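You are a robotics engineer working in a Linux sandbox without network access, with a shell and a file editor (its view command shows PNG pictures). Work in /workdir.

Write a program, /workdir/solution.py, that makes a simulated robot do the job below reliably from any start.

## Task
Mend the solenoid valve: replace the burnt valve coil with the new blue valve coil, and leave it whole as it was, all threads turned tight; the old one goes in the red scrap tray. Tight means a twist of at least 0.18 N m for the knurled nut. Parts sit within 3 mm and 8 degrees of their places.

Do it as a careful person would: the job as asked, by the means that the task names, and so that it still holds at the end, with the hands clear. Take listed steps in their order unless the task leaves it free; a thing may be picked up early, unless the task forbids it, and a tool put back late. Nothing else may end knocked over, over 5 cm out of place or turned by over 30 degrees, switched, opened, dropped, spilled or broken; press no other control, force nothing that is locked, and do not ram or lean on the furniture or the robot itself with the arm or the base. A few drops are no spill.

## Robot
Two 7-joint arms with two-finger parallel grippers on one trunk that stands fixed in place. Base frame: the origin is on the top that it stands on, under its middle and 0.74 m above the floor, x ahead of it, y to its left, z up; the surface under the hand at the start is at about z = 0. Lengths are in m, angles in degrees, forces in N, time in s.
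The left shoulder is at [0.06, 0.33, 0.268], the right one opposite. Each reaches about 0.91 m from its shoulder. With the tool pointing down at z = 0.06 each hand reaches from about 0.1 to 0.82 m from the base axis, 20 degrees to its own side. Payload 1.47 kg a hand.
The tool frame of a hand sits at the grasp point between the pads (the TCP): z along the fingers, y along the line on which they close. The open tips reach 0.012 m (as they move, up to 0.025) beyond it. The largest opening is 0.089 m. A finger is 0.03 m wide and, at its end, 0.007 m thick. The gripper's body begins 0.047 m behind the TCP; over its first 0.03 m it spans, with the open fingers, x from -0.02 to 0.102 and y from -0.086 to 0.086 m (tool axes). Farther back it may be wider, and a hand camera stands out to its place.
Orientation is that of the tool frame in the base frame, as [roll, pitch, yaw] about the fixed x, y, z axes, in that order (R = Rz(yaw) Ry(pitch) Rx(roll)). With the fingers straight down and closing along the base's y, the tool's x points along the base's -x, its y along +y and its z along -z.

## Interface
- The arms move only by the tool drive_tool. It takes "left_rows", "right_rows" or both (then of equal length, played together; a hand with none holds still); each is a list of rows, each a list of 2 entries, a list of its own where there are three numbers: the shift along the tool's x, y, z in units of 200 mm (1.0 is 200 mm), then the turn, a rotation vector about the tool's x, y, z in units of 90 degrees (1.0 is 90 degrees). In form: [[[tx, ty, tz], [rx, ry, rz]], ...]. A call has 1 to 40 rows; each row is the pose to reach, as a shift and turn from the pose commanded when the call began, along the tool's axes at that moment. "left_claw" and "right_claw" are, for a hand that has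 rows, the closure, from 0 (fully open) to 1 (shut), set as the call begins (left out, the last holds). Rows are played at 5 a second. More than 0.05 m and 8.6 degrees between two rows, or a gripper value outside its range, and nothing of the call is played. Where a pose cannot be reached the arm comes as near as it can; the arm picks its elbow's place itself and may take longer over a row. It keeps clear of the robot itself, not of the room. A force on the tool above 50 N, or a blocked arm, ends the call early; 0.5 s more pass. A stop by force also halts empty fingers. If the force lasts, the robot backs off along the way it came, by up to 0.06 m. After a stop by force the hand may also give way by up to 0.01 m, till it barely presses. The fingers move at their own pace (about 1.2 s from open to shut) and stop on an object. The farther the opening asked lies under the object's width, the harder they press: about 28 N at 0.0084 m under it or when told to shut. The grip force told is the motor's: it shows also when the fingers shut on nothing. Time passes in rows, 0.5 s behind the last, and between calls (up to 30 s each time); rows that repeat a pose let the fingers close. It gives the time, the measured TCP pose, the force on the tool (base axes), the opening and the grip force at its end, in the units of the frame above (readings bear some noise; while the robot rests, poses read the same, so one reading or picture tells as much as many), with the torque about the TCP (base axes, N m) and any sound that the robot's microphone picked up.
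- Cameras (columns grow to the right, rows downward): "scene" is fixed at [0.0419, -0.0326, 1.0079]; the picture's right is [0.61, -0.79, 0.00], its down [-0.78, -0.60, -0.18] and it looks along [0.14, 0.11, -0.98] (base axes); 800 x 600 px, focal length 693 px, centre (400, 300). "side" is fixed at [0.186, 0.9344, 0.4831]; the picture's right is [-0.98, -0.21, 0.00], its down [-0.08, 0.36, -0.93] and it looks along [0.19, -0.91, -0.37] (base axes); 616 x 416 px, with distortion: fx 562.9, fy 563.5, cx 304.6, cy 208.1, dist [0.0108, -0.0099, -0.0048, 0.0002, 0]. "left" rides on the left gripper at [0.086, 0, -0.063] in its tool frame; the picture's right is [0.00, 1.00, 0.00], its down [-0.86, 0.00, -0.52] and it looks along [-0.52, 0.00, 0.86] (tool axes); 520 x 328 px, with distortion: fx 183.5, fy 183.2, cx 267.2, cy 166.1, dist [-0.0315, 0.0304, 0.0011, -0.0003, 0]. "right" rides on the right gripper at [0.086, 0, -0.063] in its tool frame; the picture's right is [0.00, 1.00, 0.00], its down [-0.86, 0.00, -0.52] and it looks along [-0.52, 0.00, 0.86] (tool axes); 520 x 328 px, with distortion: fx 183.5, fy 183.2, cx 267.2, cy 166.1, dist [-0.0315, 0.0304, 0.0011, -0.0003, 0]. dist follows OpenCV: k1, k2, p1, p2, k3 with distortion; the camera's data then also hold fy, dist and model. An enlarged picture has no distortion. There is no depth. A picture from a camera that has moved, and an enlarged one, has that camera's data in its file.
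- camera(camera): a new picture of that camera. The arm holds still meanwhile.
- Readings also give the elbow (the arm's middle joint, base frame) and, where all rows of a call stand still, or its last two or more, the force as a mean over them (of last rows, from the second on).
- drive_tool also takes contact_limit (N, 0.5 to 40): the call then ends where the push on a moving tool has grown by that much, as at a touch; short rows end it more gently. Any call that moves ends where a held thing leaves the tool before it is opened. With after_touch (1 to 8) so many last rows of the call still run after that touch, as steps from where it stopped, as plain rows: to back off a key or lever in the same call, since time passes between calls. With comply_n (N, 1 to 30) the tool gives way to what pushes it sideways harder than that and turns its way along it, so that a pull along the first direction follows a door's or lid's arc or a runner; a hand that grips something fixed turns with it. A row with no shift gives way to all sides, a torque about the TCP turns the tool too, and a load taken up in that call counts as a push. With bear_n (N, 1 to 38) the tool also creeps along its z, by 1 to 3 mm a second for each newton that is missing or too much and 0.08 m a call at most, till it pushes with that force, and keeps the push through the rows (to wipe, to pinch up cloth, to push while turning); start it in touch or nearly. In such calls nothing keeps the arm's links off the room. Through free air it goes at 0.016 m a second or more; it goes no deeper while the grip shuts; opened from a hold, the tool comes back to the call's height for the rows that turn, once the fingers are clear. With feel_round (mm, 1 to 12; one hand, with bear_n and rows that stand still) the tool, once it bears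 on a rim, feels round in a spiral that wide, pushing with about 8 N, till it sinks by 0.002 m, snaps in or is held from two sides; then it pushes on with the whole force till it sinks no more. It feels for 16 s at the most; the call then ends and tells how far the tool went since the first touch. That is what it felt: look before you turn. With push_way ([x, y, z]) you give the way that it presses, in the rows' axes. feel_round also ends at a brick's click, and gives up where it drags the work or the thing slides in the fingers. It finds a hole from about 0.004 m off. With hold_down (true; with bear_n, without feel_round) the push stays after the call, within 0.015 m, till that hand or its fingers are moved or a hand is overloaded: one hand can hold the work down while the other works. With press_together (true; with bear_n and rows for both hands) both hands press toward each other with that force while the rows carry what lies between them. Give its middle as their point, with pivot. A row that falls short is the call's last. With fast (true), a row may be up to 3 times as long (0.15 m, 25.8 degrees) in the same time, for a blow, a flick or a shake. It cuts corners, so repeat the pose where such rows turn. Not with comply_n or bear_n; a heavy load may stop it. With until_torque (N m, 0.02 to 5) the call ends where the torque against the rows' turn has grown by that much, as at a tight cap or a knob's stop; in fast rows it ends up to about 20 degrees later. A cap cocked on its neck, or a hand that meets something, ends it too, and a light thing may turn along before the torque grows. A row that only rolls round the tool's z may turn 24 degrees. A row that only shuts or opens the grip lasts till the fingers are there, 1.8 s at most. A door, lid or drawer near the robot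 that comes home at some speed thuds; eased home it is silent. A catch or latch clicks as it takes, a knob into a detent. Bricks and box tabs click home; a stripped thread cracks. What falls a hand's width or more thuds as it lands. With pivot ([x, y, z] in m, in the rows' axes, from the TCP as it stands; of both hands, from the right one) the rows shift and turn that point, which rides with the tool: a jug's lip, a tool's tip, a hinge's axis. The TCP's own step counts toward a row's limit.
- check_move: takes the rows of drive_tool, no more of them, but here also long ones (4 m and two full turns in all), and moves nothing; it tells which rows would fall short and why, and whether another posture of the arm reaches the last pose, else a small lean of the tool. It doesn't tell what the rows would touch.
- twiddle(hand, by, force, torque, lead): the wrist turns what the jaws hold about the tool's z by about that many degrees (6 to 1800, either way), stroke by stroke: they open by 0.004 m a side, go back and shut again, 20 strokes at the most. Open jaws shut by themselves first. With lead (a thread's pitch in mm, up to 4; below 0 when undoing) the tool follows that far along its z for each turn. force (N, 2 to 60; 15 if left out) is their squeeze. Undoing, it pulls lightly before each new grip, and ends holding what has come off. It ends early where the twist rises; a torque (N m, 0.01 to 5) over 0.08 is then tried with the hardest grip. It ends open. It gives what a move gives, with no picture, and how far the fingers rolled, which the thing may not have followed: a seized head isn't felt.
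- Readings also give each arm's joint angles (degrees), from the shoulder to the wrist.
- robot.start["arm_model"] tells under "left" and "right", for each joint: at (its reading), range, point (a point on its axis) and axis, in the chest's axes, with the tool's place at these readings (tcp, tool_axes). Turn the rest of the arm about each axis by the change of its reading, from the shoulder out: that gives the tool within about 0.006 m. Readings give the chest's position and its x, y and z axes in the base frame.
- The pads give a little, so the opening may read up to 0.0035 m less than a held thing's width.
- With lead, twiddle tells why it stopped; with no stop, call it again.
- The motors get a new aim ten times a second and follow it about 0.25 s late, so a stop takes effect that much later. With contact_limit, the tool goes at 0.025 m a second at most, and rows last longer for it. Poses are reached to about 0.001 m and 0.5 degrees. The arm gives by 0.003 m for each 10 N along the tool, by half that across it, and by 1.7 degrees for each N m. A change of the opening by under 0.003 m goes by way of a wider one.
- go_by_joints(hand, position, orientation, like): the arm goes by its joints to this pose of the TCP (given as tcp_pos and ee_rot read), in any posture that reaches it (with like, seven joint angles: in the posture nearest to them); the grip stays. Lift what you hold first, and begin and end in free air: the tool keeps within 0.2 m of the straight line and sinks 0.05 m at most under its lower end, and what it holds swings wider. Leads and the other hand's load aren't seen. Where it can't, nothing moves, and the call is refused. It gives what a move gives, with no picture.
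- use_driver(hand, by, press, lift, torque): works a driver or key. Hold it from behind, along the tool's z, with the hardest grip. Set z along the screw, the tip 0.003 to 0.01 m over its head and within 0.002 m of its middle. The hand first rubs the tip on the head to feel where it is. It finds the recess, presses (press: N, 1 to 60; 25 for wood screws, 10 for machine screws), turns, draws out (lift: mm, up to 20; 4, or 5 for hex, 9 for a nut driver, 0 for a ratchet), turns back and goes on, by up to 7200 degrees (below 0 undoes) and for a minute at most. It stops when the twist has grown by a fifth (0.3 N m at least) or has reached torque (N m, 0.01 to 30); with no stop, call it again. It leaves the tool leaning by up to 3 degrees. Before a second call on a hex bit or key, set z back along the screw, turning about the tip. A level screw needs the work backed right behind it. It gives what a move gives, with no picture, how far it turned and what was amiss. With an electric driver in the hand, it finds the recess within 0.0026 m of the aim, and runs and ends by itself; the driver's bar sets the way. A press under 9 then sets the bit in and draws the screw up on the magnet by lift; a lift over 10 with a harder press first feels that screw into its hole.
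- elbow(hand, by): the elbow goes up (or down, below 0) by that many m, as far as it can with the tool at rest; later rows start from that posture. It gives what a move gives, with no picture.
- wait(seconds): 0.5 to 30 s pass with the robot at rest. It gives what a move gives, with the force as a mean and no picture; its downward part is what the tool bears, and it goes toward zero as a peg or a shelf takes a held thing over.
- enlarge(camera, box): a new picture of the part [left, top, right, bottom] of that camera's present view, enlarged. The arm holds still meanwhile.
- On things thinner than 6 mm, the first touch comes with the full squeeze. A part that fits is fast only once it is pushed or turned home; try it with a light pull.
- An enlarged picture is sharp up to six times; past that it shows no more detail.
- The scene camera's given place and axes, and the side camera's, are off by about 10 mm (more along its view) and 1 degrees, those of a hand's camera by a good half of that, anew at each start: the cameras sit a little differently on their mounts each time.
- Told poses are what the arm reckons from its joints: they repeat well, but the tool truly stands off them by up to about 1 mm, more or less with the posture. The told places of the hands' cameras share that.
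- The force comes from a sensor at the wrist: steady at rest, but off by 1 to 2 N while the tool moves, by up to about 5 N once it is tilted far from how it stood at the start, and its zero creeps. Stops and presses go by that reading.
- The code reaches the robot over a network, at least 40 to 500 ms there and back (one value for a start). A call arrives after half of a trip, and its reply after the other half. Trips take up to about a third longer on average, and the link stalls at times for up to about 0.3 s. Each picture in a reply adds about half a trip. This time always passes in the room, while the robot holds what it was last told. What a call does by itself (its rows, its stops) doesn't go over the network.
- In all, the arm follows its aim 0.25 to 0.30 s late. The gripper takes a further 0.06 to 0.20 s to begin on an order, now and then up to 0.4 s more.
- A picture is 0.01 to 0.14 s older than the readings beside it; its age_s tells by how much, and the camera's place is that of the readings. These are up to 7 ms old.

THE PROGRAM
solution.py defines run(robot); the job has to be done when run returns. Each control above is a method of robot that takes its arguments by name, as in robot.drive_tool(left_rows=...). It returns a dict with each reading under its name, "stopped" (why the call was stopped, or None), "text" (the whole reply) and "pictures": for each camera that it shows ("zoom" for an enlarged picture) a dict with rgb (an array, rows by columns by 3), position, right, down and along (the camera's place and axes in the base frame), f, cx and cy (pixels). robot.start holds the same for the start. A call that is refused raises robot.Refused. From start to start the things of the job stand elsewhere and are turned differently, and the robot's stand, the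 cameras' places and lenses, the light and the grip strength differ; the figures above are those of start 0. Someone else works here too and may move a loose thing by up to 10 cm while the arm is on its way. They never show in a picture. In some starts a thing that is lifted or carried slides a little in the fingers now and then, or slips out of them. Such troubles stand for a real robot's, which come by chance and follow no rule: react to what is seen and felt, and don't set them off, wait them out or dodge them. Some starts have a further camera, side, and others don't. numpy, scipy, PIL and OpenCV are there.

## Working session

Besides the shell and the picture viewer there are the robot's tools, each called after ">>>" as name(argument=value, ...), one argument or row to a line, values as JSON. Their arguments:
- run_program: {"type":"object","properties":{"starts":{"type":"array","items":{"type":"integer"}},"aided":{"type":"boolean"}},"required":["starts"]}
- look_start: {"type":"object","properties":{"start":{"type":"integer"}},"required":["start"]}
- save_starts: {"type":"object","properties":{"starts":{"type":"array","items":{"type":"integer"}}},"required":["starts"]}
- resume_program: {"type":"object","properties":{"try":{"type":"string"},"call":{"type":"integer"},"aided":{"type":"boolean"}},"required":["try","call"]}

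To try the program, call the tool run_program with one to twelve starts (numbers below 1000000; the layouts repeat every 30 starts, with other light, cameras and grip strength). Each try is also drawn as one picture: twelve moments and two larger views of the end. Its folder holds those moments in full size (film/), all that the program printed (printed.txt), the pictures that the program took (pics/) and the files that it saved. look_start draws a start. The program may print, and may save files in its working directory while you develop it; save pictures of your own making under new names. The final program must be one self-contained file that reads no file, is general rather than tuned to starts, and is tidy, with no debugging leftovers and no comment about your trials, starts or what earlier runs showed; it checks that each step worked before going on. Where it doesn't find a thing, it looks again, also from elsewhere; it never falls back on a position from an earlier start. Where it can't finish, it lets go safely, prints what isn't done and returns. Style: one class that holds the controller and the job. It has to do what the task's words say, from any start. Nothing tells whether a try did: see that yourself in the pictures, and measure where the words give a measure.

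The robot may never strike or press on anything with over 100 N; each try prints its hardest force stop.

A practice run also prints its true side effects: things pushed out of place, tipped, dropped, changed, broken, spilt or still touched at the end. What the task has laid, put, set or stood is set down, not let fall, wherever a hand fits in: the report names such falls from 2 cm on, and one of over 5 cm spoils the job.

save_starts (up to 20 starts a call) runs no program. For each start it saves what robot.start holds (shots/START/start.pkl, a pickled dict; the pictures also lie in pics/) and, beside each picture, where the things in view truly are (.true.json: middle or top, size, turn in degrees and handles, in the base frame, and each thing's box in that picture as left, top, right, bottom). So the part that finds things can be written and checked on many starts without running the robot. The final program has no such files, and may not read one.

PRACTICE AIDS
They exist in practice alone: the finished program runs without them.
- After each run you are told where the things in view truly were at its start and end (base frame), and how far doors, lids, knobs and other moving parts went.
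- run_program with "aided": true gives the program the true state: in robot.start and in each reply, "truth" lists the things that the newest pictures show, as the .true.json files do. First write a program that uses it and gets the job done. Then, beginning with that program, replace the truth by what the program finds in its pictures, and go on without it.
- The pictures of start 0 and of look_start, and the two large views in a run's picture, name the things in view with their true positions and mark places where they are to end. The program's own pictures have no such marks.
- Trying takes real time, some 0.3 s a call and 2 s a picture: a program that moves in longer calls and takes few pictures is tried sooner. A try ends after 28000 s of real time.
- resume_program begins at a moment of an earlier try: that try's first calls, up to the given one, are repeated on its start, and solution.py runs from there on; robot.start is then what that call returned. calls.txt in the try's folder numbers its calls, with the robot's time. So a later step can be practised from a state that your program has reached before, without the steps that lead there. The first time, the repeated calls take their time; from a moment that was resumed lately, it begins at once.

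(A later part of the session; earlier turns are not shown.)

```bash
                self.seek("tray")
            elif apart(tray, self.things["tray"]) < 0.008:
                return self.lower(rest)
        raise RuntimeError("the tray isn't under the hand")

    def fit_new_coil(self):
        name = "new coil"
        if name not in self.fitted:
            self.fetch(name)
            yaw = self.slide_on(PARTS[name].seat, 0.0006)
            self.release()
            del self.things[name]
            self.fitted[name] = shift(z=PARTS[name].seat) @ turn(z=yaw)
        self.align_coil()

    def check_coil(self):
        """Look at the new coil on the valve, from its connector's side; gives how far it is turned."""
        name, valve = "new coil", self.things["valve"]
        side = heading(-(valve @ self.fitted[name])[:3, 1])
        self.set_gap(0.089)
        poses = [(yaw, hanging((*valve[:2, 3], 0.14), side + yaw) @ shift(back))
                 for yaw in range(-75, 76, 15) for back in (0.0, 0.03)]
        self.travel_to_any(cheapest((self.strain(pose) + abs(yaw) / 80, pose) for yaw, pose in poses))
        view = self.track_valve()
        pose, share = fit_edges([(BARRELS[name], np.eye(4))], self.on_stem(PARTS[name].seat), [view],
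                                (1, 1, 1, 0, 0, 0), [3, 2, 1], self.solids(name))
        pose, support = find_connector(name, pose, [view], self.solids(name), ends=(0,))
        place = inverse(self.things["valve"]) @ pose
        if share < 0.5 or support < 0 or apart(place, shift(z=PARTS[name].seat)) > 0.0025:
            raise RuntimeError("the new coil isn't seen on its seat")
        self.fitted[name] = place
        return heading(place[:3, 0])

    def align_coil(self):
        """Turn the new coil on the stem till its connector points the way the old one's did."""
        name = "new coil"
        for _ in range(6):
            yaw = self.check_coil()
            if abs(yaw) < 2.5:
                return
            pose = self.things["valve"] @ self.fitted[name]
            change = turn(z=-np.clip(yaw, -70, 70))
            self.grip(name, pose, lambda in_hand: abs(pitch_of(in_hand)) + 500 * span(name, in_hand)
                      + self.strain(pose @ change @ inverse(in_hand), 0.056, name))
            self.move(pose @ change @ inverse(pose) @ self.tool())
            self.release()
            self.fitted[name] = inverse(self.things["valve"]) @ self.things.pop(name)
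        raise RuntimeError("the new coil doesn't stay in line")

    def fit_nut(self):
        if "nut" in self.fitted:
            self.reach_for_nut(1)
        else:
            self.fetch("nut")
            self.slide_on(PARTS["nut"].seat + 0.006, 0.0008)
            self.held = None
            self.fitted["nut"] = shift(z=PARTS["nut"].seat + 0.006)
            self.call("twiddle", hand=self.hand, by=576, lead=1, torque=TIGHT)
        if not any(self.turn_nut(720, torque=TIGHT) for _ in range(5)):
            raise RuntimeError("the nut doesn't get tight")
        if self.track_nut() > PARTS["nut"].seat + MM:
            raise RuntimeError("the nut isn't down on the coil")
        self.rise(0.03)
        self.check_coil()

    def clear_hands(self):
        for self.hand in (self.hand, *SIDES):
            self.park()

    def retreat(self):
        """Draw the hand up, clear of the work."""
        if not self.held:
            self.set_gap(max(self.gap(), 0.05))
        if self.tool()[2, 3] < 0.14:
            self.rise(0.15 - self.tool()[2, 3], 0.006)

    def attempt(self, step, tries=6):
        """Try a step till it works; tells whether it did."""
        for _ in range(tries):
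            try:
                step()
                return True
            except RuntimeError as trouble:
                print(f"{step.__name__}: {trouble}")
            try:
                self.call("wait", seconds=1.0)
                self.check_grip()
                self.retreat()
            except RuntimeError as trouble:
                print(f"{step.__name__}: {trouble}")
        return False

    def mend(self):
        steps = [(self.survey, "finding the things"),
                 (self.take_nut_off, "taking the nut off"),
                 (self.scrap_old_coil, "putting the burnt coil in the tray"),
                 (self.fit_new_coil, "fitting the blue coil"),
                 (self.fit_nut, "tightening the nut"),
                 (self.clear_hands, "taking the hands clear")]
        while steps and self.attempt(steps[0][0]):
            steps.pop(0)
        if not steps:
            print("The valve is mended.")
            return
        if self.held:
            self.attempt(self.put_aside, 2)
        if self.bounds:
            self.attempt(self.clear_hands, 1)
        print("Not done: " + ", ".join(words for _, words in steps) + ".")


def run(robot):
    ValveMender(robot).mend()
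E
python3 - <<'E'
s=open('/workdir/src/c_search.py').read()
s+='''

def part_score(name):
    return edge_score if name == "nut" else colour_score


def part_places(name, views, allowed):
    """Places where a loose part may lie, the likeliest first."""
    colour, height = LOOKS[name]
    found = []
    for view in views:
        places = blobs(view, mask(view, colour), height, 5e-5, 4e-3)
        found += list(places[allowed(view, places)])
    votes = [sum(np.exp(-np.linalg.norm(place - other) / 0.03) for other in found) for place in found]
    ranked = []
    for index in np.argsort(votes)[::-1]:
        if all(np.linalg.norm(found[index] - other) > 0.04 for other in ranked):
            ranked.append(found[index])
    return ranked


def refine_part(name, pose, views, screens):
    """A part's exact pose, from one that is near it, and the share of its edges met."""
    pose, _ = fit_edges([(BARRELS[name], np.eye(4))], pose, views, FREE, [6, 4, 3, 2], screens)
    return fit_edges([(MODELS[name], np.eye(4))], pose, views, FREE, [2, 1.5, 1, 1], screens)


def fit_part(name, point, views, screens):
    """The pose of a part that lies any way up near a point, and the share of its edges met."""
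    guesses = scatter(np.repeat([shift(*point)], 4000, axis=0), 0.014, 180, FREE, np.random.default_rng(0))
    fits = [fit_edges([(BARRELS[name], np.eye(4))], pose, views, FREE, [5, 3, 2, 1.5, 1], screens)
            for pose in climb(part_score(name), BARRELS[name], guesses, views, FREE, 0.006, 20)[:4]]
    pose, share = max(fits, key=lambda fit: fit[1])
    if name == "nut":
        return max((refine_part(name, pose @ flip, views, screens) for flip in (np.eye(4), shift(z=0.004) @ turn(x=180))),
                   key=lambda fit: fit[1])
    pose, _ = find_connector(name, pose, views, screens)
    return fit_edges([(MODELS[name], np.eye(4))], pose, views, FREE, [1.5, 1], screens)
'''
open('/workdir/src/c_search.py','w').write(s)
s=open('/workdir/src/b_vision.py').read()
s=s.replace('''        damping = np.diag(np.repeat([0.01, 0.1, 0.005, 0.01], 3) ** -2.0)
        change = np.zeros(12)
''','''        damping = np.diag(np.repeat([0.01, 0.1, 0.002, 0.003], 3) ** -2.0)
        change, drift = np.zeros(12), np.zeros(12)
        if mount is not None:
            drift[6:] = *mount[:3, 3], *np.radians(rotation_vector(mount))
''').replace('(rows.T * trust) @ offsets)','(rows.T * trust) @ offsets - damping @ drift)')
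open('/workdir/src/b_vision.py','w').write(s)
E
cat > dev_tail.py <<'E'


# ================================================================ DEV ONLY
import pickle as _pk, builtins as _bi, time as _tm, traceback as _tb
np.set_printoptions(precision=2,suppress=True,linewidth=200)
_f=open('out.txt','w'); _depth=[0]; _log=[]
def _p(*a): _bi.print('  '*_depth[0]+' '.join(str(x) for x in a),file=_f,flush=True)
def print(*a): _bi.print(*a); _p('PRINT',*a)
def _s(x):
    if isinstance(x,np.ndarray) and x.shape==(4,4):
        y=x if x[2,2]>-0.3 else x@turn(x=180)
        return '<%.1f %.1f %.1f y%.1f l%.1f%s>'%(*x[:3,3]*1000,heading(upright(y)[:3,0]),lean(y),'' if y is x else 'v')
    if isinstance(x,np.ndarray) and x.size<8: return str((x*1000).round(1))
    if isinstance(x,(float,np.floating)): return '%.4g'%x
    if isinstance(x,(str,int,bool,np.bool_)) or x is None: return str(x)
    if isinstance(x,(tuple,list)): return '('+','.join(_s(y) for y in x[:3])+(',..%d'%len(x) if len(x)>3 else '')+')'
    return '.'
def _trace(n):
    g=getattr(ValveMender,n)
    def w(self,*a,**k):
        _p(n,*[_s(x) for x in a]); _depth[0]+=1
        try: r=g(self,*a,**k)
        finally: _depth[0]-=1
        ex=''
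        if n in('track_held','grip'): ex='in_hand '+_s(self.in_hand)+' pitch %.1f'%pitch_of(self.in_hand)
        if n=='calibrate': ex='mount %s %s'%(self.mounts[self.hand][:3,3]*1000,rotation_vector(self.mounts[self.hand]))
        if n=='choose_hand': ex=self.hand
        if n=='survey': ex=str(np.array(self.bounds))+str({k:_s(v) for k,v in self.things.items()})
        if ex or _s(r) not in('None','.'): _p(' =',n,_s(r),ex)
        return r
    w.__name__=n; setattr(ValveMender,n,w)
for _n in [k for k,v in vars(ValveMender).items() if callable(v) and k[0]!='_' and k not in 'call tool gap angles check_grip solids room strain parking rows drive move rise set_gap passable swing view_of glance zoom on_mat valve_group valve_views load on_stem stroke_strain take in_reach travel travel_to_any circle look_about free_places pose_of force twist other fitting_cost'.split()]: _trace(_n)
def _tf(n):
    g=globals()[n]
    def w(*a,**k):
        _q[0]+=1
        try: r=g(*a,**k)
        finally: _q[0]-=1
        if not _q[0]:
            nm=a[0] if isinstance(a[0],str) else next((k for D in(MODELS,BARRELS) for k,v in D.items() if v is a[0][0][0]),'?')
            _p('~',n,nm,_s(r),_tr(nm))
        return r
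    globals()[n]=w
_q=[0]; _T={}
_NM={'leaflet':'valve leaflet','tray':'red scrap tray','valve':'solenoid valve','board':'spares board','new coil':'blue valve coil','old coil':'burnt valve coil','nut':'knurled nut'}
def _tr(n):
    t=_T.get(_NM.get(n)); return 'TRUE %s y%.0f t%s'%([round(c*1000) for c in t['centre']],t['yaw'],t.get('tilt')) if t else ''
for _n in('fit_edges','fit_part','refine_part','find_connector','part_places','spot'): _tf(_n)
class _R:
    def __init__(s,r): s.r=r; s.start=r.start; s.Refused=r.Refused; s.job=None
    def __getattr__(s,n):
        def f(**k):
            j=s.job; h=j.hand
            try: r=getattr(s.r,n)(**k)
            except s.Refused as e: _p('REFUSED',n,str(e)[:150],k if n!='drive_tool' else ''); raise
            for t in r.get('truth') or []:
                if 'centre' in t: _T[t['name']]=t
            if n in('camera','enlarge'):
                pic=list(r['pictures'].values())[0]
                _log.append(dict(pic=pic,cam=k['camera'],tag='/'.join(x.name for x in _tb.extract_stack()[-9:-3] if x.name not in('w','<listcomp>','<genexpr>','mend','attempt','run')),r={a:b for a,b in {**j.readings,**r}.items() if a.startswith(('left','right'))},T=dict(_T),things=dict(j.things),fitted=dict(j.fitted),held=j.held,in_hand=j.in_hand,bounds=j.bounds,mounts={a:b.copy() for a,b in j.mounts.items()}))
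                _p('pic',len(_log)-1,k['camera'])
            elif n=='check_move':
                if 'short' in r['text']: _p('check',r['text'][:200])
            else:
                j.readings.update(r); a={x:(round(y,2) if isinstance(y,float) else y) for x,y in k.items() if not x.endswith('rows') and x not in('hand','position','orientation','like')}
                _p('>',n[:5],h[0],a or '','t%.0f'%r['time_s'],_s(j.tool()),'F',r[h+'_ft_force'],'Tz',r[h+'_torque'][2],'g%.1f'%(r[h+'_finger_gap']*1000),*(['q',[round(x) for x in r[h+'_joint angles']]] if n!='drive_tool' else []),*(['STOP',r['stopped'][:110]] if r['stopped'] else []),*([l for l in r['text'].split('\n') if not l.startswith(('left','right','chest','time_s','stopped'))]))
            return r
        return f
def run(robot):
    R=_R(robot); R.job=j=ValveMender(R); t0=_tm.process_time()
    try: _main(j)
    except Exception: _p(_tb.format_exc()); _bi.print('CRASH',_tb.format_exc()[-300:])
    _p('cpu',_tm.process_time()-t0); _pk.dump(_log,open('log.pkl','wb'))
def _main(j): j.mend()
E
cat > mk.sh <<'E'
#!/bin/sh
# mk.sh dev [extra.py] | final
cd /workdir; cat src/[a-x]_*.py > solution.py
[ "$1" = dev ] && cat dev_tail.py $2 >> solution.py
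python3 -m pyflakes solution.py 2>/dev/null | head; python3 -c "import ast;ast.parse(open('solution.py').read())"; wc -l solution.py
E
chmod +x mk.sh; ./mk.sh dev; df -h /workdir | tail -1
```

```text
1494 solution.py
/dev/vda        252G  1.8G   80G   3% /
```

>>> run_program(
  starts=[27],
  aided=true,
)

```text
start 27: the program ran to its end; ended at 684 s after 266 calls; force stops 0; side effects: none; picture: runs/010_start27/film.png
truly, at the start (base frame, m): solenoid valve middle [0.32, 0.072, 0.049], turned -91.0 degrees; blue valve coil middle [0.196, 0.119, 0.019], turned -170.0 degrees; knurled nut middle [0.32, 0.072, 0.095], turned -91.0 degrees; burnt valve coil middle [0.316, 0.072, 0.069], turned -91.0 degrees; red scrap tray top [0.278, -0.124, 0.004], turned 73.0 degrees; valve leaflet middle [0.53, 0.033, 0.133], turned -89.0 degrees; spares board middle [0.26, 0.272, 0.005], turned -108.0 degrees; red scrap tray middle [0.278, -0.124, 0.015], turned -107.0 degrees
truly, at the end (base frame, m): solenoid valve middle [0.32, 0.072, 0.049], turned -91.0 degrees; blue valve coil middle [0.316, 0.072, 0.069], turned -90.0 degrees; knurled nut middle [0.32, 0.072, 0.095], turned -157.0 degrees; burnt valve coil middle [0.274, -0.124, 0.023], turned -90.0 degrees; red scrap tray top [0.278, -0.124, 0.004], turned 73.0 degrees; spares board middle [0.26, 0.272, 0.005], turned -108.0 degrees
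take_nut_off: the valve isn't to be seen
take_nut_off: the valve isn't to be seen
fit_nut: the nut has been moved
fit_nut: the new coil isn't seen on its seat
The valve is mended.
```

```bash
cd /workdir && wc src/* && wc runs/010_start27/out.txt && head -60 runs/010_start27/out.txt | cut -c1-260
```

```text
  236  1263  9602 src/a_shapes.py
  173  1138  9196 src/b_vision.py
  183  1158  9226 src/c_search.py
   87   535  4103 src/d_arms.py
  741  3818 36248 src/e_job.py
 1420  7912 68375 total
  708  6971 45400 runs/010_start27/out.txt
mend
  attempt .
    survey
      > drive r  t2 <300.1 -125.2 330.5 y-179.8 l25.0v> F [-0.2, 0.1, 0.2] Tz 0.01 g88.7
      > drive l  t3 <300.0 258.6 330.0 y-179.8 l24.7v> F [0.2, -0.2, -0.6] Tz -0.03 g88.7
      pic 0 scene
      pic 1 right
      pic 2 left
      pic 3 side
      recognise board (.,.,.,..4)
        ~ spot board (<321.0 43.4 0.0 y148.5 l0.0>,0.2368) TRUE [260, 272, 5] y-108 t0
        ~ spot board (<261.6 278.9 0.0 y-18.6 l0.0>,1) TRUE [260, 272, 5] y-108 t0
        ~ spot board (<257.5 263.9 0.0 y-108.6 l0.0>,1) TRUE [260, 272, 5] y-108 t0
        ~ spot board (<265.4 259.5 0.0 y163.0 l0.0>,1) TRUE [260, 272, 5] y-108 t0
       = recognise True 
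      ~ part_places new coil ([201.2 102.7  20. ]) TRUE [196, 119, 19] y-170 t0
      recognise valve (.,.,.,..4)
        ~ spot valve (<316.3 57.1 0.0 y88.9 l0.0>,0.4825) TRUE [320, 72, 49] y-91 t0
        ~ spot valve (<320.2 73.9 0.0 y-90.2 l0.0>,0.4372) TRUE [320, 72, 49] y-91 t0
        ~ spot valve (<317.5 61.6 0.0 y-90.8 l0.0>,0.4637) TRUE [320, 72, 49] y-91 t0
        ~ spot valve (<326.4 62.8 0.0 y-88.8 l0.0>,0.4) TRUE [320, 72, 49] y-91 t0
       = recognise True 
      recognise tray (.,.,.,..4)
        ~ spot tray (<276.2 -141.0 0.0 y72.0 l0.0>,0.7273) TRUE [278, -124, 15] y-107 t0
        ~ spot tray (<277.5 -122.0 0.0 y73.3 l0.0>,1) TRUE [278, -124, 15] y-107 t0
        ~ spot tray (<274.8 -141.2 0.0 y-16.8 l0.0>,0.8209) TRUE [278, -124, 15] y-107 t0
        ~ spot tray (<287.1 -147.7 0.0 y-15.2 l0.0>,0.5806) TRUE [278, -124, 15] y-107 t0
       = recognise True 
     = survey None [ 0.68 -0.6   0.74]{'leaflet': '<535.6 30.9 0.0 y-89.9 l0.0>', 'board': '<265.4 259.5 0.0 y163.0 l0.0>', 'new coil': '<201.2 102.7 20.0 y0.0 l0.0>', 'valve': '<317.5 61.6 0.0 y-90.8 l0.0>', 'tray': '<274.8 -141.2 0.0 y-16.8 l0.0>'}
   = attempt True 
  attempt .
    take_nut_off
      choose_hand (0.3175,0.06161,0.14)
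        park
          > go_by r  t9 <279.8 -420.1 360.0 y0.1 l0.1v> F [-0.1, 0.0, 0.0] Tz 0.0 g88.7 q [-23, -46, 0, 133, 0, 93, -23]
        calibrate
          > drive l {'left_claw': 0.0} t10 <300.1 258.5 330.0 y-179.8 l24.9v> F [-0.2, -0.2, -0.6] Tz -0.03 g88.7
          overlook 0.3175 0.06161
            > go_by l  t13 <317.6 61.1 300.5 y-59.9 l0.2v> F [0.1, 0.2, 0.3] Tz -0.01 g88.7 q [48, -20, -2, 126, 0, 75, -13]
            pic 4 left
          seek_valve
            seek valve
              pic 5 left
              recognise valve (.)
                ~ spot valve (<325.5 73.0 0.0 y-90.8 l0.0>,0.4699) TRUE [320, 72, 49] y-91 t0
               = recognise False 
              overlook 0.3175 0.06161
                > go_by l  t15 <318.1 61.7 299.6 y-60.0 l0.2v> F [0.1, 0.2, -0.5] Tz -0.01 g88.7 q [48, -21, -2, 126, 0, 75, -14]
                pic 6 left
              pic 7 scene
              pic 8 right
              pic 9 side
              recognise valve (.,.,.,..4)
                ~ spot valve (<325.5 72.9 0.0 y-90.8 l0.0>,0.4699) TRUE [320, 72, 49] y-91 t0
                ~ spot valve (<317.4 56.6 0.0 y88.8 l0.0>,0.3289) TRUE [320, 72, 49] y-91 t0
                ~ spot valve (<321.1 64.0 0.0 y90.1 l0.0>,0.5752) TRUE [320, 72, 49] y-91 t0
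                ~ spot valve (<326.0 66.0 0.0 y-89.4 l0.0>,0.472) TRUE [320, 72, 49] y-91 t0
               = recognise False 
              overlook 0.3 -0.08839
                > go_by l  t18 <300.2 -87.4 300.2 y-60.0 l0.1v> F [-0.1, 0.1, -0.2] Tz 0.0 g88.7 q [52, 0, 8, 104, 0, 75, 0]
```

View /workdir/runs/010_start27/film.png

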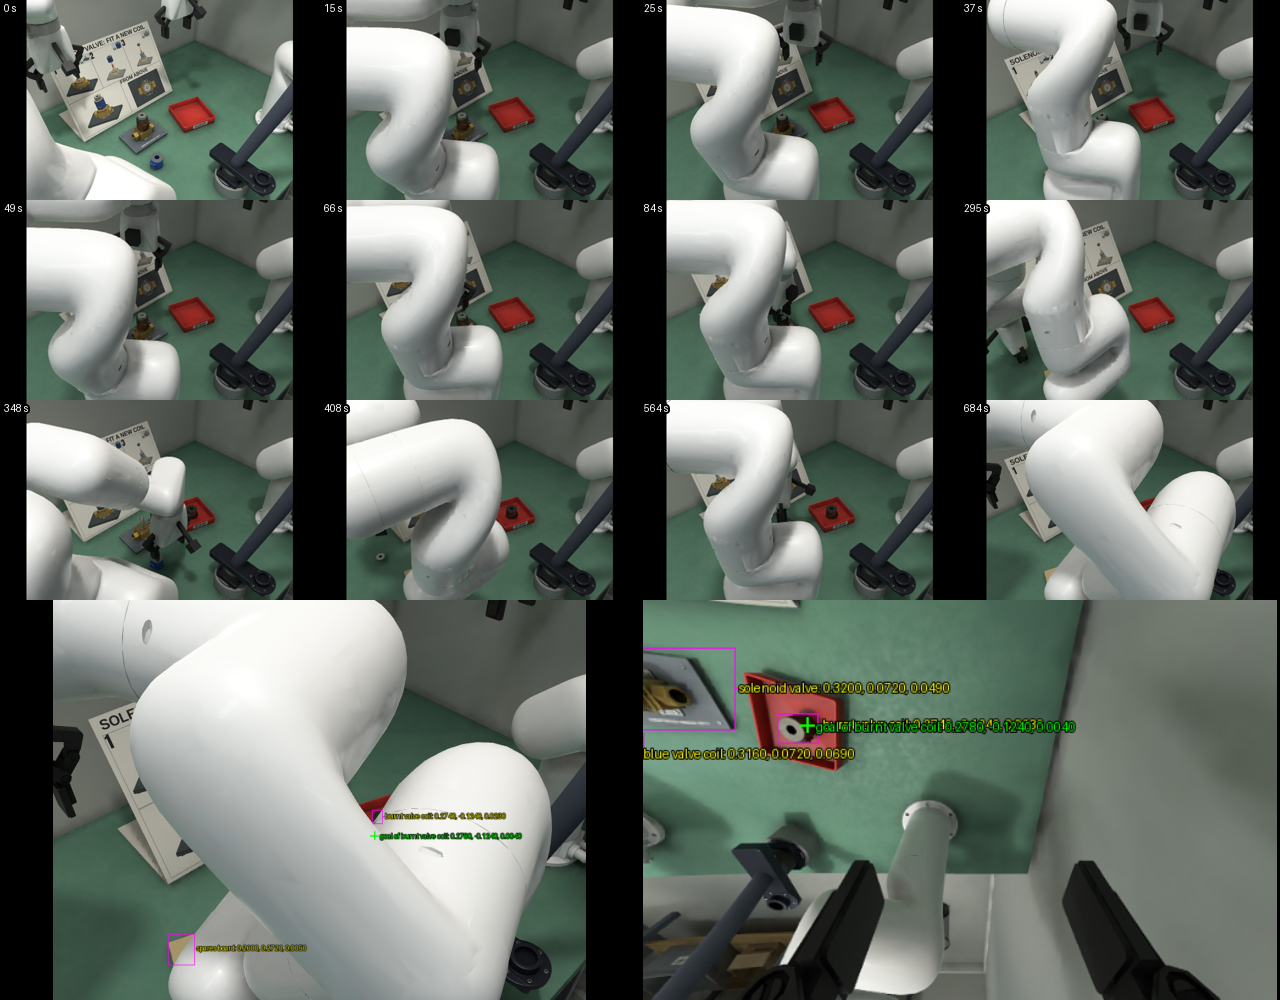

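```bash
cd /workdir && sed -n '/= seek_valve\|= recognise True/=' runs/010_start27/out.txt | tail -1; awk 'NR>215' runs/010_start27/out.txt | grep -v "pic [0-9]\|^ *track_\|^ *feel\|= feel\|~ spot\|recognise\|overlook\|park" | sed 's/^ *//; s/stopped in row//; s/the force on the tool changed by as much as was asked/touch/; s/.contact_limit.: //; s/fit_edges/fe/' | cut -c1-170 | head -150
```

```text
214
> go_by l  t66 <349.3 91.0 150.0 y120.1 l0.2v> F [0.0, 0.2, -0.8] Tz 0.0 g88.7 q [37, -12, 3, 143, 1, 48, 159]
> go_by l  t72 <342.3 53.5 149.8 y-139.9 l0.1v> F [0.3, -0.1, -0.7] Tz -0.02 g88.7 q [46, -8, -2, 140, 0, 48, -95]
> go_by l  t78 <322.8 76.2 150.2 y40.0 l0.0v> F [0.1, 0.3, -0.6] Tz 0.0 g88.7 q [40, -14, 4, 145, 1, 49, 83]
~ fe valve (<318.6 71.9 0.0 y-90.7 l0.0>,0.6671) TRUE [320, 72, 49] y-91 t0
~ fe valve (<318.6 71.7 0.0 y-90.7 l0.1>,0.9007) TRUE [320, 72, 49] y-91 t0
= calibrate None mount [2.28 2.29 2.2 ] [-0.05  0.65  0.09]
= choose_hand None left
reach_for_nut -1
> go_by l  t80 <318.2 72.9 149.8 y14.3 l0.0v> F [0.4, 0.5, 0.0] Tz 0.0 g88.7 q [42, -14, 2, 145, 1, 49, 59]
> drive l {'left_claw': 0.53} t82 <318.3 72.7 149.9 y14.4 l0.0v> F [0.0, 0.5, -0.4] Tz -0.01 g41.5
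turn_nut -720
~ fe valve (<318.6 71.9 0.0 y-90.7 l0.1>,0.5535) TRUE [320, 72, 49] y-91 t0
~ fe valve (<318.5 71.8 -0.5 y-90.6 l0.3>,0.9641) TRUE [320, 72, 49] y-91 t0
~ fe nut (<318.9 72.1 95.3 y-90.6 l0.0>,0.9756) TRUE [320, 72, 95] y-91 t0
~ fe nut (<318.9 72.1 95.4 y-90.6 l0.0>,0.9756) TRUE [320, 72, 95] y-91 t0
~ fe nut (<318.9 72.1 95.7 y-90.6 l0.0>,0.9878) TRUE [320, 72, 95] y-91 t0
~ fe nut (<318.9 72.1 105.8 y-90.6 l0.0>,0.3797) TRUE [320, 72, 95] y-91 t0
= track_nut 0.09619 
> drive l {6.0} t84 <319.1 71.9 115.3 y14.3 l0.1v> F [-0.2, 0.1, -0.5] Tz -0.01 g41.5
~ fe valve (<318.8 71.6 -0.5 y-90.6 l0.3>,0.5876) TRUE [320, 72, 49] y-91 t0
~ fe valve (<318.7 71.7 -0.5 y-90.6 l0.2>,0.9809) TRUE [320, 72, 49] y-91 t0
~ fe nut (<318.9 72.0 95.4 y-90.6 l0.0>,0.9634) TRUE [320, 72, 95] y-91 t0
~ fe nut (<318.9 72.0 95.5 y-90.6 l0.0>,1) TRUE [320, 72, 95] y-91 t0
~ fe nut (<318.9 72.0 102.4 y-90.6 l0.0>,0.3377) TRUE [320, 72, 95] y-91 t0
~ fe nut (<318.9 72.0 103.9 y-90.6 l0.0>,0.3151) TRUE [320, 72, 95] y-91 t0
= track_nut 0.09599 
> drive l {6.0} t85 <319.2 71.7 116.7 y14.4 l0.0v> F [0.0, 0.3, -0.1] Tz -0.01 g41.5
> twidd l {'by': -720, 'lead': -1.0} t148 <319.5 71.5 118.3 y14.0 l0.2v> F [0.1, 0.3, -0.2] Tz 0.0 g41.5 q [26, -10, 19, 147, 5, 43, 55] fingers rolled: -720.0 strokes: 6
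turn_nut -720
~ fe valve (<318.7 71.8 -0.5 y-90.6 l0.2>,0.5825) TRUE [320, 72, 49] y-91 t0
~ fe valve (<318.6 71.8 -0.7 y-90.7 l0.4>,0.9735) TRUE [320, 72, 49] y-91 t0
~ fe nut (<319.1 72.2 97.5 y-90.7 l0.0>,0.9756) TRUE [320, 72, 97] y-89 t0
~ fe nut (<319.1 72.2 97.5 y-90.7 l0.0>,0.9756) TRUE [320, 72, 97] y-89 t0
~ fe nut (<319.1 72.2 97.5 y-90.7 l0.0>,1) TRUE [320, 72, 97] y-89 t0
~ fe nut (<319.1 72.2 104.7 y-90.7 l0.0>,0.3014) TRUE [320, 72, 97] y-89 t0
= track_nut 0.09825 
> drive l {6.0} t149 <318.7 72.4 118.4 y14.0 l0.2v> F [0.3, 0.5, -0.1] Tz 0.0 g41.5
> twidd l {'by': -720, 'lead': -1.0} t213 <319.9 72.1 120.9 y14.0 l0.4v> F [0.2, 0.4, -0.2] Tz -0.01 g41.5 q [4, -14, 41, 147, 12, 43, 49] fingers rolled: -720.0 strokes:
turn_nut -720
~ fe valve (<318.6 71.9 -0.7 y-90.6 l0.4>,0.5825) TRUE [320, 72, 49] y-91 t0
~ fe valve (<318.7 71.9 -0.5 y-90.6 l0.4>,0.9811) TRUE [320, 72, 49] y-91 t0
~ fe nut (<319.1 72.4 96.3 y-90.6 l0.0>,0.2439) TRUE [320, 72, 99] y-88 t0
~ fe nut (<319.1 72.4 99.7 y-90.6 l0.0>,0.9756) TRUE [320, 72, 99] y-88 t0
~ fe nut (<319.1 72.4 99.7 y-90.6 l0.0>,0.9634) TRUE [320, 72, 99] y-88 t0
~ fe nut (<319.1 72.4 99.9 y-90.6 l0.0>,0.8519) TRUE [320, 72, 99] y-88 t0
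= track_nut 0.1002 
> drive l {6.0} t215 <318.8 72.5 119.5 y14.0 l0.3v> F [-0.1, 0.1, -0.2] Tz -0.01 g41.5
> twidd l {'by': -720, 'lead': -1.0} t279 <319.8 72.0 121.7 y13.9 l0.3v> F [0.3, 0.1, 0.0] Tz 0.0 g41.5 q [4, -14, 41, 147, 12, 44, 49] fingers rolled: -720.0 strokes: 6
turn_nut -720
~ fe valve (<318.7 71.8 -0.5 y-90.6 l0.4>,0.5825) TRUE [320, 72, 49] y-91 t0
~ fe valve (<318.7 71.9 -0.5 y-90.6 l0.4>,0.9811) TRUE [320, 72, 49] y-91 t0
~ fe nut (<319.2 72.2 91.3 y-90.6 l0.0>,0.5) TRUE [320, 72, 101] y-88 t0
~ fe nut (<319.2 72.2 101.6 y-90.6 l0.0>,0.9756) TRUE [320, 72, 101] y-88 t0
~ fe nut (<319.2 72.2 101.8 y-90.6 l0.0>,1) TRUE [320, 72, 101] y-88 t0
~ fe nut (<319.2 72.2 101.8 y-90.6 l0.0>,1) TRUE [320, 72, 101] y-88 t0
= track_nut 0.1022 
> drive l {6.0} t280 <318.9 72.7 122.7 y13.9 l0.3v> F [-0.2, 0.0, -0.7] Tz 0.0 g41.5
> twidd l {'by': -720, 'lead': -1.0} t288 <319.9 72.0 127.2 y153.9 l0.1v> F [0.2, -0.3, -0.4] Tz -0.01 g27.5 q [-24, -28, 68, 145, 34, 52, 172] STOP it has come off its t
= turn_nut it has come off its thread and is still held 
lift
> drive l  t290 <320.1 72.6 140.4 y153.9 l0.2v> F [0.1, 0.2, -0.4] Tz -0.01 g27.5
put_aside
set_down ([420.  331.9   0. ],[440.  331.9   0. ],[420.  311.9   0. ],..6) 0
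> go_by l  t293 <419.9 331.2 68.8 y89.9 l0.1v> F [0.1, 0.1, -0.5] Tz 0.0 g27.5 q [-4, -3, 4, 151, 0, 32, 89]
= set_down <420.0 331.9 28.0 y90.0 l0.0v> 
lower <420.0 331.9 28.0 y90.0 l0.0v>
> drive l {3.0} t295 <420.0 331.9 33.3 y90.0 l0.4v> F [0.3, 0.0, -0.5] Tz -0.01 g27.5
> drive l {3.0} t297 <420.2 332.0 29.0 y90.0 l0.4v> F [-0.2, 0.3, -0.1] Tz 0.0 g27.5 STOP  5 (left hand): touch; the commanded pose now li
> drive l {3.0} t298 <420.2 332.0 29.0 y90.0 l0.1v> F [-0.2, -0.1, 0.5] Tz -0.01 g27.5 STOP  2 (left hand): touch; the commanded pose now li
release
> drive l {'left_claw': 0.51} t299 <420.2 332.0 28.9 y90.0 l0.1v> F [0.1, -0.2, -0.1] Tz 0.0 g43.5
> drive l  t301 <419.8 332.1 78.7 y90.0 l0.1v> F [-0.2, 0.0, -0.6] Tz -0.01 g43.5
= attempt True 
attempt .
scrap_old_coil
choose_hand (0.3187,0.07186,0.14) (0.2748,-0.1412,0.07)
= choose_hand None left
> drive l {'left_claw': 0.0} t302 <420.0 332.2 78.7 y90.0 l0.1v> F [0.2, 0.0, -0.1] Tz 0.0 g88.7
> go_by l  t304 <420.4 332.1 170.4 y90.0 l0.3v> F [0.0, 0.1, -0.1] Tz -0.02 g88.7 q [-1, -17, 0, 144, 0, 52, 90]
> go_by l  t307 <318.7 72.3 169.9 y-40.1 l0.2v> F [-0.2, 0.0, -0.2] Tz -0.01 g88.7 q [45, -16, 0, 143, 0, 53, 5]
> go_by l  t308 <319.1 72.5 139.7 y-40.1 l0.1v> F [-0.3, 0.7, -0.8] Tz -0.01 g88.7 q [45, -13, 0, 146, 0, 47, 5]
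~ fe valve (<318.7 71.8 -0.5 y-90.5 l0.4>,0.5025) TRUE [320, 72, 49] y-91 t0
~ fe valve (<318.7 71.8 -0.4 y-90.6 l0.0>,0.9196) TRUE [320, 72, 49] y-91 t0
grip old coil <318.8 71.7 68.6 y-90.6 l0.0> .
grasps old coil <318.8 71.7 68.6 y-90.6 l0.0> .
= grasps (<318.8 71.7 81.6 y-0.6 l0.0v>,<318.8 71.7 81.6 y-0.6 l0.0v>,<318.8 71.7 81.6 y179.4 l0.0v>,..134) 
> go_by l  t311 <318.4 71.8 131.5 y-0.5 l0.1v> F [0.0, 0.2, 0.0] Tz -0.02 g88.7 q [40, -12, 5, 146, 2, 45, 43]
> drive l {'left_claw': 0.39} t313 <318.5 71.8 131.5 y-0.6 l0.1v> F [0.0, 0.3, 0.0] Tz -0.01 g53.5
~ fe old coil (<318.6 71.8 68.6 y-90.6 l0.0>,0.6515) TRUE [316, 72, 69] y-91 t0
> drive l {6.0} t315 <319.0 71.7 81.9 y-0.6 l0.1v> F [0.2, -0.1, -0.4] Tz -0.01 g53.5
> drive l {'left_claw': 1.0} t317 <318.9 71.8 81.7 y-0.6 l0.1v> F [-0.2, -0.3, -0.5] Tz -0.01 g40.0
= grip None in_hand <-0.4 -0.1 13.3 y90.0 l0.1v> pitch -0.1
lift
> drive l  t321 <318.6 72.1 144.2 y-0.6 l0.1v> F [0.3, -0.1, -2.5] Tz -0.02 g40.0
set_down ([ 274.8 -141.2    4. ]) -0.09997
> go_by l  t323 <275.0 -140.9 99.9 y-0.0 l0.3v> F [0.0, -0.3, -1.4] Tz -0.01 g40.0 q [65, 18, 0, 116, 0, 46, 65]
> go_by l  t325 <275.8 -142.2 76.7 y0.0 l0.1v> F [-0.2, -0.3, -1.9] Tz -0.01 g40.0 q [65, 21, 0, 116, 0, 43, 66]
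= set_down <275.2 -141.3 36.3 y-0.0 l0.1v> 
~ fe tray (<276.1 -124.3 0.0 y-16.7 l0.0>,1) TRUE [278, -124, 15] y-107 t0
set_down ([ 276.1 -124.3    4. ]) -0.09997
> go_by l  t326 <277.1 -124.1 76.7 y0.0 l0.1v> F [0.0, 0.3, -1.7] Tz 0.0 g40.0 q [64, 18, 0, 120, 0, 41, 64]
= set_down <276.6 -124.4 36.3 y-0.0 l0.1v> 
~ fe tray (<275.9 -124.0 0.0 y-16.6 l0.0>,1) TRUE [278, -124, 15] y-107 t0
lower <276.6 -124.4 36.3 y-0.0 l0.1v>
> drive l {3.0} t328 <276.6 -124.3 42.7 y0.0 l0.1v> F [0.1, -0.3, -1.7] Tz -0.01 g40.0
> drive l {3.0} t330 <276.8 -124.4 35.5 y0.0 l0.1v> F [0.3, -0.8, -0.6] Tz -0.01 g40.0 STOP  6 (left hand): touch; the commanded pose now li
> drive l {3.0} t331 <276.6 -123.9 35.5 y0.0 l0.1v> F [-0.2, -0.1, -2.1] Tz -0.01 g40.0 STOP  2 (left hand): touch; the commanded pose now li
release
> drive l {'left_claw': 0.37} t332 <276.7 -124.1 35.6 y0.0 l0.1v> F [-0.1, 0.2, 0.0] Tz -0.01 g56.0
> drive l  t335 <275.6 -124.8 84.4 y0.0 l0.1v> F [-0.3, 0.1, -0.1] Tz -0.02 g56.0
= attempt True 
attempt .
fit_new_coil
fetch new coil
choose_hand (0.2012,0.1027,0.08) (0.3187,0.07177,0.14)
= choose_hand None left
find new coil
> drive l {'left_claw': 0.0} t336 <276.2 -125.3 84.2 y0.0 l0.1v> F [-0.3, -0.1, -0.3] Tz -0.01 g88.7
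inspect new coil [201.2 102.7  20. ]
> go_by l  t339 <220.7 68.6 109.8 y-59.9 l0.3v> F [-0.4, -0.1, -0.3] Tz -0.01 g88.7 q [59, -21, -1, 159, 0, 42, -2]
> go_by l  t342 <221.0 137.0 109.3 y59.9 l0.1v> F [-0.3, 0.0, -0.3] Tz 0.0 g88.7 q [48, -35, 2, 169, 2, 46, 108]
> go_by l  t348 <160.9 102.7 109.3 y179.8 l0.0v> F [0.0, 0.2, -0.2] Tz -0.01 g88.7 q [66, -36, 0, 169, 0, 46, -114]
~ fit_part new coil (<195.7 115.0 19.8 y-169.3 l0.0>,0.9355) TRUE [196, 119, 19] y-170 t0
= inspect <195.7 115.0 19.8 y-169.3 l0.0> 
grip new coil <195.7 115.0 19.8 y-169.3 l0.0> .
grasps new coil <195.7 115.0 19.8 y-169.3 l0.0> .
= grasps (<195.7 115.0 32.8 y-79.3 l0.0v>,<195.7 115.0 32.8 y-79.3 l0.0v>,<195.7 115.0 32.8 y100.7 l0.0v>,..114) 
> go_by l  t353 <195.6 115.7 82.5 y-79.1 l0.2v> F [-0.2, 0.2, -0.6] Tz -0.01 g88.7 q [57, -29, 1, 170, 1, 38, -22]
> drive l {'left_claw': 0.39} t355 <195.6 115.6 82.5 y-79.2 l0.2v> F [-0.3, 0.0, -0.3] Tz 0.0 g54.0
~ fe new coil (<195.9 114.7 19.8 y-169.3 l0.0>,1) TRUE [196, 119, 19] y-170 t0
> drive l {6.0} t358 <196.3 113.5 32.8 y-79.2 l0.2v> F [-0.1, 0.3, 0.1] Tz -0.01 g54.0
> drive l {'left_claw': 1.0} t360 <196.2 113.7 33.1 y-79.2 l0.1v> F [0.2, 0.3, -0.1] Tz -0.02 g40.0
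= grip None in_hand <-1.2 0.2 13.0 y90.1 l0.2v> pitch -0.2
lift
> drive l  t361 <196.0 114.1 62.7 y-79.2 l0.1v> F [0.1, -0.2, -1.7] Tz -0.01 g40.0
slide_on 0.069 0.0006
hold_over_stem
> go_by l  t363 <196.0 114.4 169.4 y-79.2 l0.1v> F [0.1, -0.2, -2.3] Tz -0.01 g40.0 q [56, -42, 2, 162, 1, 60, -22]
> go_by l  t365 <319.9 71.7 169.3 y-0.6 l0.1v> F [-0.2, 0.3, -1.9] Tz -0.01 g40.0 q [43, -16, 2, 143, 1, 52, 44]
> go_by l  t366 <319.9 72.2 148.2 y-0.7 l0.1v> F [-0.1, -0.2, -1.4] Tz -0.01 g40.0 q [42, -13, 2, 145, 1, 48, 43]
~ refine_part new coil (<317.4 72.2 134.3 y-92.9 l0.8>,0.7424) TRUE [315, 72, 134] y-92 t0
= track_held None in_hand <-2.4 0.1 13.9 y92.2 l0.7v> pitch 0.7
~ fe valve (<318.7 71.9 -0.4 y-90.6 l0.0>,0.4922) TRUE [320, 72, 49] y-91 t0
~ fe valve (<318.7 71.9 -0.3 y-90.6 l0.1>,0.959) TRUE [320, 72, 49] y-91 t0
> drive l  t368 <321.4 72.4 133.7 y1.5 l0.6v> F [0.0, 0.3, -1.6] Tz 0.0 g40.0
~ refine_part new coil (<319.1 71.9 119.9 y-90.6 l0.1>,0.7273) TRUE [316, 72, 120] y-90 t1
= track_held None in_hand <-2.5 0.4 13.8 y92.1 l0.6v> pitch 0.6
~ fe valve (<318.7 71.8 -0.3 y-90.7 l0.1>,0.4783) TRUE [320, 72, 49] y-91 t0
~ fe valve (<318.7 71.8 -0.3 y-90.7 l0.0>,0.96) TRUE [320, 72, 49] y-91 t0
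= hold_over_stem 0 
```

```bash
cd /workdir && cat > lg.sh <<'E'
#!/bin/sh
# lg.sh run : compact log
grep -v "^ *track_\|^ *feel\|= feel\|~ spot\|recognise\|overlook\|park\|^ *grasps\|attempt" runs/$1/out.txt | sed 's/^ *//; s/stopped in row//; s/the force on the tool changed by as much as was asked.*/touch/; s/.contact_limit.: //; s/fit_edges/fe/; s/.[a-z]*_claw.: /c/; s/ ([a-z]* hand)//; s/drive //' | awk '/^pic/{p=p" #"$2; next} {print $0 p; p=""}' | cut -c1-200
E
chmod +x lg.sh; ./lg.sh 010_start27 | awk '/= hold_over_stem/{f=1} f' | grep -v "fe valve\|fe nut (<31" | head -95
```

```text
= hold_over_stem 0 
> l  t369 <320.6 71.3 133.4 y1.5 l0.7v> F [0.0, 0.1, -1.8] Tz -0.01 g40.0
> l {3.0} t377 <321.2 72.5 83.1 y1.5 l0.6v> F [0.2, -0.2, -0.1] Tz 0.0 g40.0 STOP  36: touch
> l {3.0} t378 <321.1 72.5 83.1 y1.5 l0.6v> F [-0.1, -0.2, 0.1] Tz 0.0 g40.0 STOP  3: touch
= slide_on 0 
release
> l {c0.37} t379 <321.1 72.5 83.1 y1.5 l0.6v> F [-0.1, -0.2, -0.1] Tz 0.0 g56.0
> l  t381 <320.8 72.7 132.7 y1.5 l0.4v> F [-0.3, 0.3, -0.4] Tz 0.0 g56.0
align_coil
check_coil
> l {c0.0} t382 <320.5 72.9 132.6 y1.5 l0.4v> F [-0.4, 0.5, 0.1] Tz -0.01 g88.7
> go_by l  t387 <289.0 72.3 139.8 y179.1 l0.1v> F [0.1, -0.1, -0.1] Tz -0.02 g88.7 q [50, -17, -2, 150, -1, 47, -132]
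~ fe new coil (<318.5 72.4 69.5 y-90.6 l0.0>,1) TRUE [316, 72, 69] y-90 t0
~ find_connector new coil (<318.5 72.4 69.5 y-90.6 l0.0>,23.49) TRUE [316, 72, 69] y-90 t0
= check_coil -0.0001074 
fit_nut
fetch nut
choose_hand (0.4202,0.332,0.08) (0.3185,0.07198,0.14)
= choose_hand None left
find nut
> l {c0.0} t388 <289.0 72.4 139.6 y179.2 l0.0v> F [-0.2, 0.1, 0.2] Tz -0.01 g88.7
inspect nut [420.2 332.    8.5]
> go_by l  t390 <289.5 72.5 249.8 y179.2 l0.1v> F [-0.2, 0.2, -0.4] Tz -0.01 g88.7 q [50, -25, -2, 138, -1, 68, -132]
> go_by l  t393 <460.4 332.1 250.1 y0.0 l0.3v> F [-0.3, 0.0, 0.1] Tz -0.01 g88.7 q [0, -14, -1, 128, 0, 66, 0]
> go_by l  t395 <460.1 331.6 97.9 y-0.1 l0.2v> F [-0.3, -0.2, -0.4] Tz -0.01 g88.7 q [0, -1, -1, 142, 0, 39, 0]
> go_by l  t399 <389.4 357.1 97.8 y139.9 l0.2v> F [-0.2, 0.7, -0.1] Tz -0.01 g88.7 q [-7, -14, 2, 156, 1, 38, 135] #89
> go_by l  t405 <400.2 296.8 98.5 y-119.9 l0.3v> F [-0.2, 0.1, -0.4] Tz -0.01 g88.7 q [6, -12, 0, 153, 0, 38, -114] #90
~ fit_part nut (<419.2 332.5 7.6 y-18.0 l0.6>,0.9802) TRUE [420, 333, 8] y-11 t0 #91
= inspect <419.2 332.5 7.6 y-18.0 l0.6> 
grip nut <419.2 332.5 7.6 y-18.0 l0.6> .
= grasps (<419.0 332.7 28.1 y-3.0 l0.6v>,<419.0 332.7 28.1 y-18.0 l0.6v>,<419.0 332.7 28.1 y42.0 l0.6v>,..70) 
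> go_by l  t408 <400.6 296.5 170.1 y-119.8 l0.4v> F [0.4, -0.2, 0.4] Tz 0.0 g88.7 q [6, -21, -1, 148, 0, 53, -114]
> go_by l  t411 <418.7 332.9 169.6 y-3.0 l0.5v> F [-0.1, -0.1, -0.1] Tz 0.0 g88.7 q [-1, -17, 1, 145, 1, 52, -4]
> go_by l  t412 <419.2 333.0 77.6 y-3.1 l0.4v> F [0.0, -0.2, 0.1] Tz -0.02 g88.7 q [-1, -5, 1, 151, 1, 34, -4]
> l {c0.53} t414 <419.1 333.0 77.6 y-3.1 l0.5v> F [-0.2, 0.0, 0.1] Tz -0.01 g41.3
~ fe nut (<419.2 332.5 7.6 y-18.0 l0.6>,0) TRUE [430, 417, 8] y-28 t0 #92
PRINT fit_nut: the nut has been moved
> wait l {'seconds': 1.0} t416 <419.1 333.0 77.6 y-3.1 l0.5v> F [-0.2, 0.0, 0.2] Tz -0.01 g41.3 q [-1, -5, 1, 151, 1, 34, -4]
retreat
> l {c0.44} t417 <419.1 333.0 77.5 y-3.1 l0.5v> F [0.1, 0.3, 0.1] Tz -0.01 g50.5
> l  t420 <418.4 333.1 150.7 y-3.1 l0.6v> F [-0.2, 0.0, -0.4] Tz -0.01 g50.5
fit_nut
fetch nut
choose_hand (0.4192,0.3325,0.08) (0.3185,0.07198,0.14)
= choose_hand None left
find nut
> l {c0.0} t422 <418.3 333.1 150.4 y-3.1 l0.5v> F [-0.2, 0.0, -0.1] Tz -0.01 g88.7
inspect nut [419.2 332.5   7.6]
> go_by l  t423 <458.8 332.8 97.2 y0.1 l0.2v> F [-0.2, 0.3, -0.3] Tz -0.01 g88.7 q [-2, -1, 1, 142, 0, 39, -1]
> go_by l  t427 <388.9 357.9 97.2 y140.0 l0.1v> F [0.0, 0.1, -0.4] Tz 0.0 g88.7 q [-9, -14, 4, 156, 2, 38, 134] #93
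> go_by l  t433 <399.1 297.8 97.7 y-120.0 l0.3v> F [-0.1, 0.0, 0.0] Tz -0.01 g88.7 q [9, -12, -4, 154, -1, 38, -114] #94
~ fit_part nut (<402.2 318.2 70.5 y100.0 l41.6>,0.3167) TRUE [430, 417, 8] y-28 t0 #95
~ part_places nut ([428.9 417.2  15. ]) TRUE [430, 417, 8] y-28 t0 #96
inspect nut [428.9 417.2  15. ]
> go_by l  t438 <466.7 431.1 104.4 y19.9 l0.1v> F [-0.1, -0.3, 0.1] Tz -0.02 g88.7 q [-7, 2, -7, 138, 0, 41, 6]
> go_by l  t442 <398.1 391.3 104.6 y-139.9 l0.3v> F [0.2, -0.1, 0.1] Tz 0.0 g88.7 q [-9, -12, -2, 153, 0, 39, -150] #97
> go_by l  t449 <408.9 451.5 104.5 y119.8 l0.2v> F [-0.3, 0.4, -0.3] Tz 0.0 g88.7 q [-21, -7, 2, 148, 0, 40, 100] #98
~ fit_part nut (<429.0 416.9 7.7 y29.6 l0.4>,0.968) TRUE [430, 417, 8] y-28 t0 #99
= inspect <429.0 416.9 7.7 y29.6 l0.4> 
grip nut <429.0 416.9 7.7 y29.6 l0.4> .
= grasps (<429.0 417.0 28.2 y14.6 l0.4v>,<429.0 417.0 28.2 y-0.4 l0.4v>,<429.0 417.0 28.2 y29.6 l0.4v>,..92) 
> go_by l  t453 <428.7 417.1 77.5 y14.5 l0.4v> F [0.1, 0.2, 0.2] Tz -0.02 g88.7 q [-12, -2, -1, 147, 1, 35, 0]
> l {c0.53} t455 <428.6 417.2 77.5 y14.5 l0.4v> F [0.0, -0.1, -0.4] Tz -0.01 g41.3
~ fe nut (<429.2 416.9 7.7 y29.6 l0.4>,0.9643) TRUE [430, 417, 8] y-28 t0 #100
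> l {6.0} t458 <429.5 417.3 28.8 y14.5 l0.5v> F [0.0, 0.2, -0.3] Tz -0.02 g41.3
> l {c1.0} t459 <429.5 417.3 28.7 y14.5 l0.4v> F [0.0, 0.2, -0.2] Tz -0.02 g28.0
= grip None in_hand <-0.3 0.2 21.1 y-15.1 l0.2v> pitch -0.2
lift
> l  t461 <429.5 417.2 58.6 y14.5 l0.4v> F [0.0, -0.2, -0.3] Tz 0.0 g28.0
slide_on 0.1015 0.0008
hold_over_stem
> go_by l  t462 <429.4 417.1 169.5 y14.5 l0.4v> F [-0.3, 0.1, -0.6] Tz -0.02 g28.0 q [-12, -13, -1, 141, 0, 52, 1]
> go_by l  t464 <317.4 71.4 170.0 y-90.6 l0.3v> F [0.1, 0.8, 0.1] Tz -0.01 g28.0 q [44, -16, 1, 143, 0, 53, -46]
> go_by l  t465 <318.2 71.6 144.9 y-90.6 l0.3v> F [0.0, 0.4, -0.6] Tz -0.01 g28.0 q [44, -13, 2, 146, 0, 48, -46]
~ refine_part nut (<317.2 72.0 122.5 y-73.8 l0.7>,0.9868) TRUE [318, 72, 124] y-133 t1 #101
= track_held None in_hand <-0.3 1.0 22.4 y-16.8 l0.4v> pitch 0.3
> l  t467 <320.1 71.5 129.9 y-90.7 l0.4v> F [-0.4, 0.0, -0.8] Tz 0.0 g28.0
~ refine_part nut (<319.2 71.7 108.0 y-69.5 l0.3>,1) TRUE [320, 71, 109] y-133 t0 #104
= track_held None in_hand <-0.3 0.9 21.9 y-21.2 l0.2v> pitch 0.1
= hold_over_stem 21.16 
> l  t468 <320.4 71.5 130.2 y-90.6 l0.5v> F [-0.3, 0.1, -0.3] Tz -0.02 g28.0
> l {3.0} t470 <319.9 72.2 122.9 y-90.6 l0.0v> F [-0.1, 0.2, 0.3] Tz 0.0 g28.0 STOP  7: touch
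> l {3.0} t472 <319.9 72.2 122.9 y-90.6 l0.0v> F [0.1, 0.0, 0.2] Tz 0.0 g28.0 STOP  3: touch
= slide_on 21.16 
> twidd l {'by': 576, 'lead': 1, 'torque': 0.25} t512 <319.7 71.6 121.2 y-127.1 l0.7v> F [-0.4, 0.1, 0.5] Tz -0.01 g41.5 q [38, -10, 7, 146, 1, 44, -83] fingers rolled: 576.0 strokes: 5
turn_nut 720
= track_nut 0.1003 
> l {6.0} t513 <318.3 71.7 120.3 y-127.1 l0.2v> F [-0.3, -0.1, 0.2] Tz -0.01 g41.5
> twidd l {'by': 720, 'lead': 1.0, 'torque': 0.25} t564 <320.2 71.9 118.9 y-126.8 l0.6v> F [0.1, -0.1, 0.3] Tz -0.02 g41.5 q [34, -10, 11, 147, 3, 43, -84] fingers rolled: 720.0 strokes: 5
turn_nut 720
= track_nut 0.09833 
> l {6.0} t565 <318.7 71.9 117.5 y-126.8 l0.1v> F [0.7, -0.3, -0.1] Tz -0.01 g41.5
> twidd l {'by': 720, 'lead': 1.0, 'torque': 0.25} t616 <319.8 71.8 115.8 y-127.2 l0.9v> F [0.0, 0.3, -0.4] Tz 0.0 g41.5 q [32, -9, 12, 147, 4, 43, -86] fingers rolled: 720.0 strokes: 5
turn_nut 720
= track_nut 0.09628 
```

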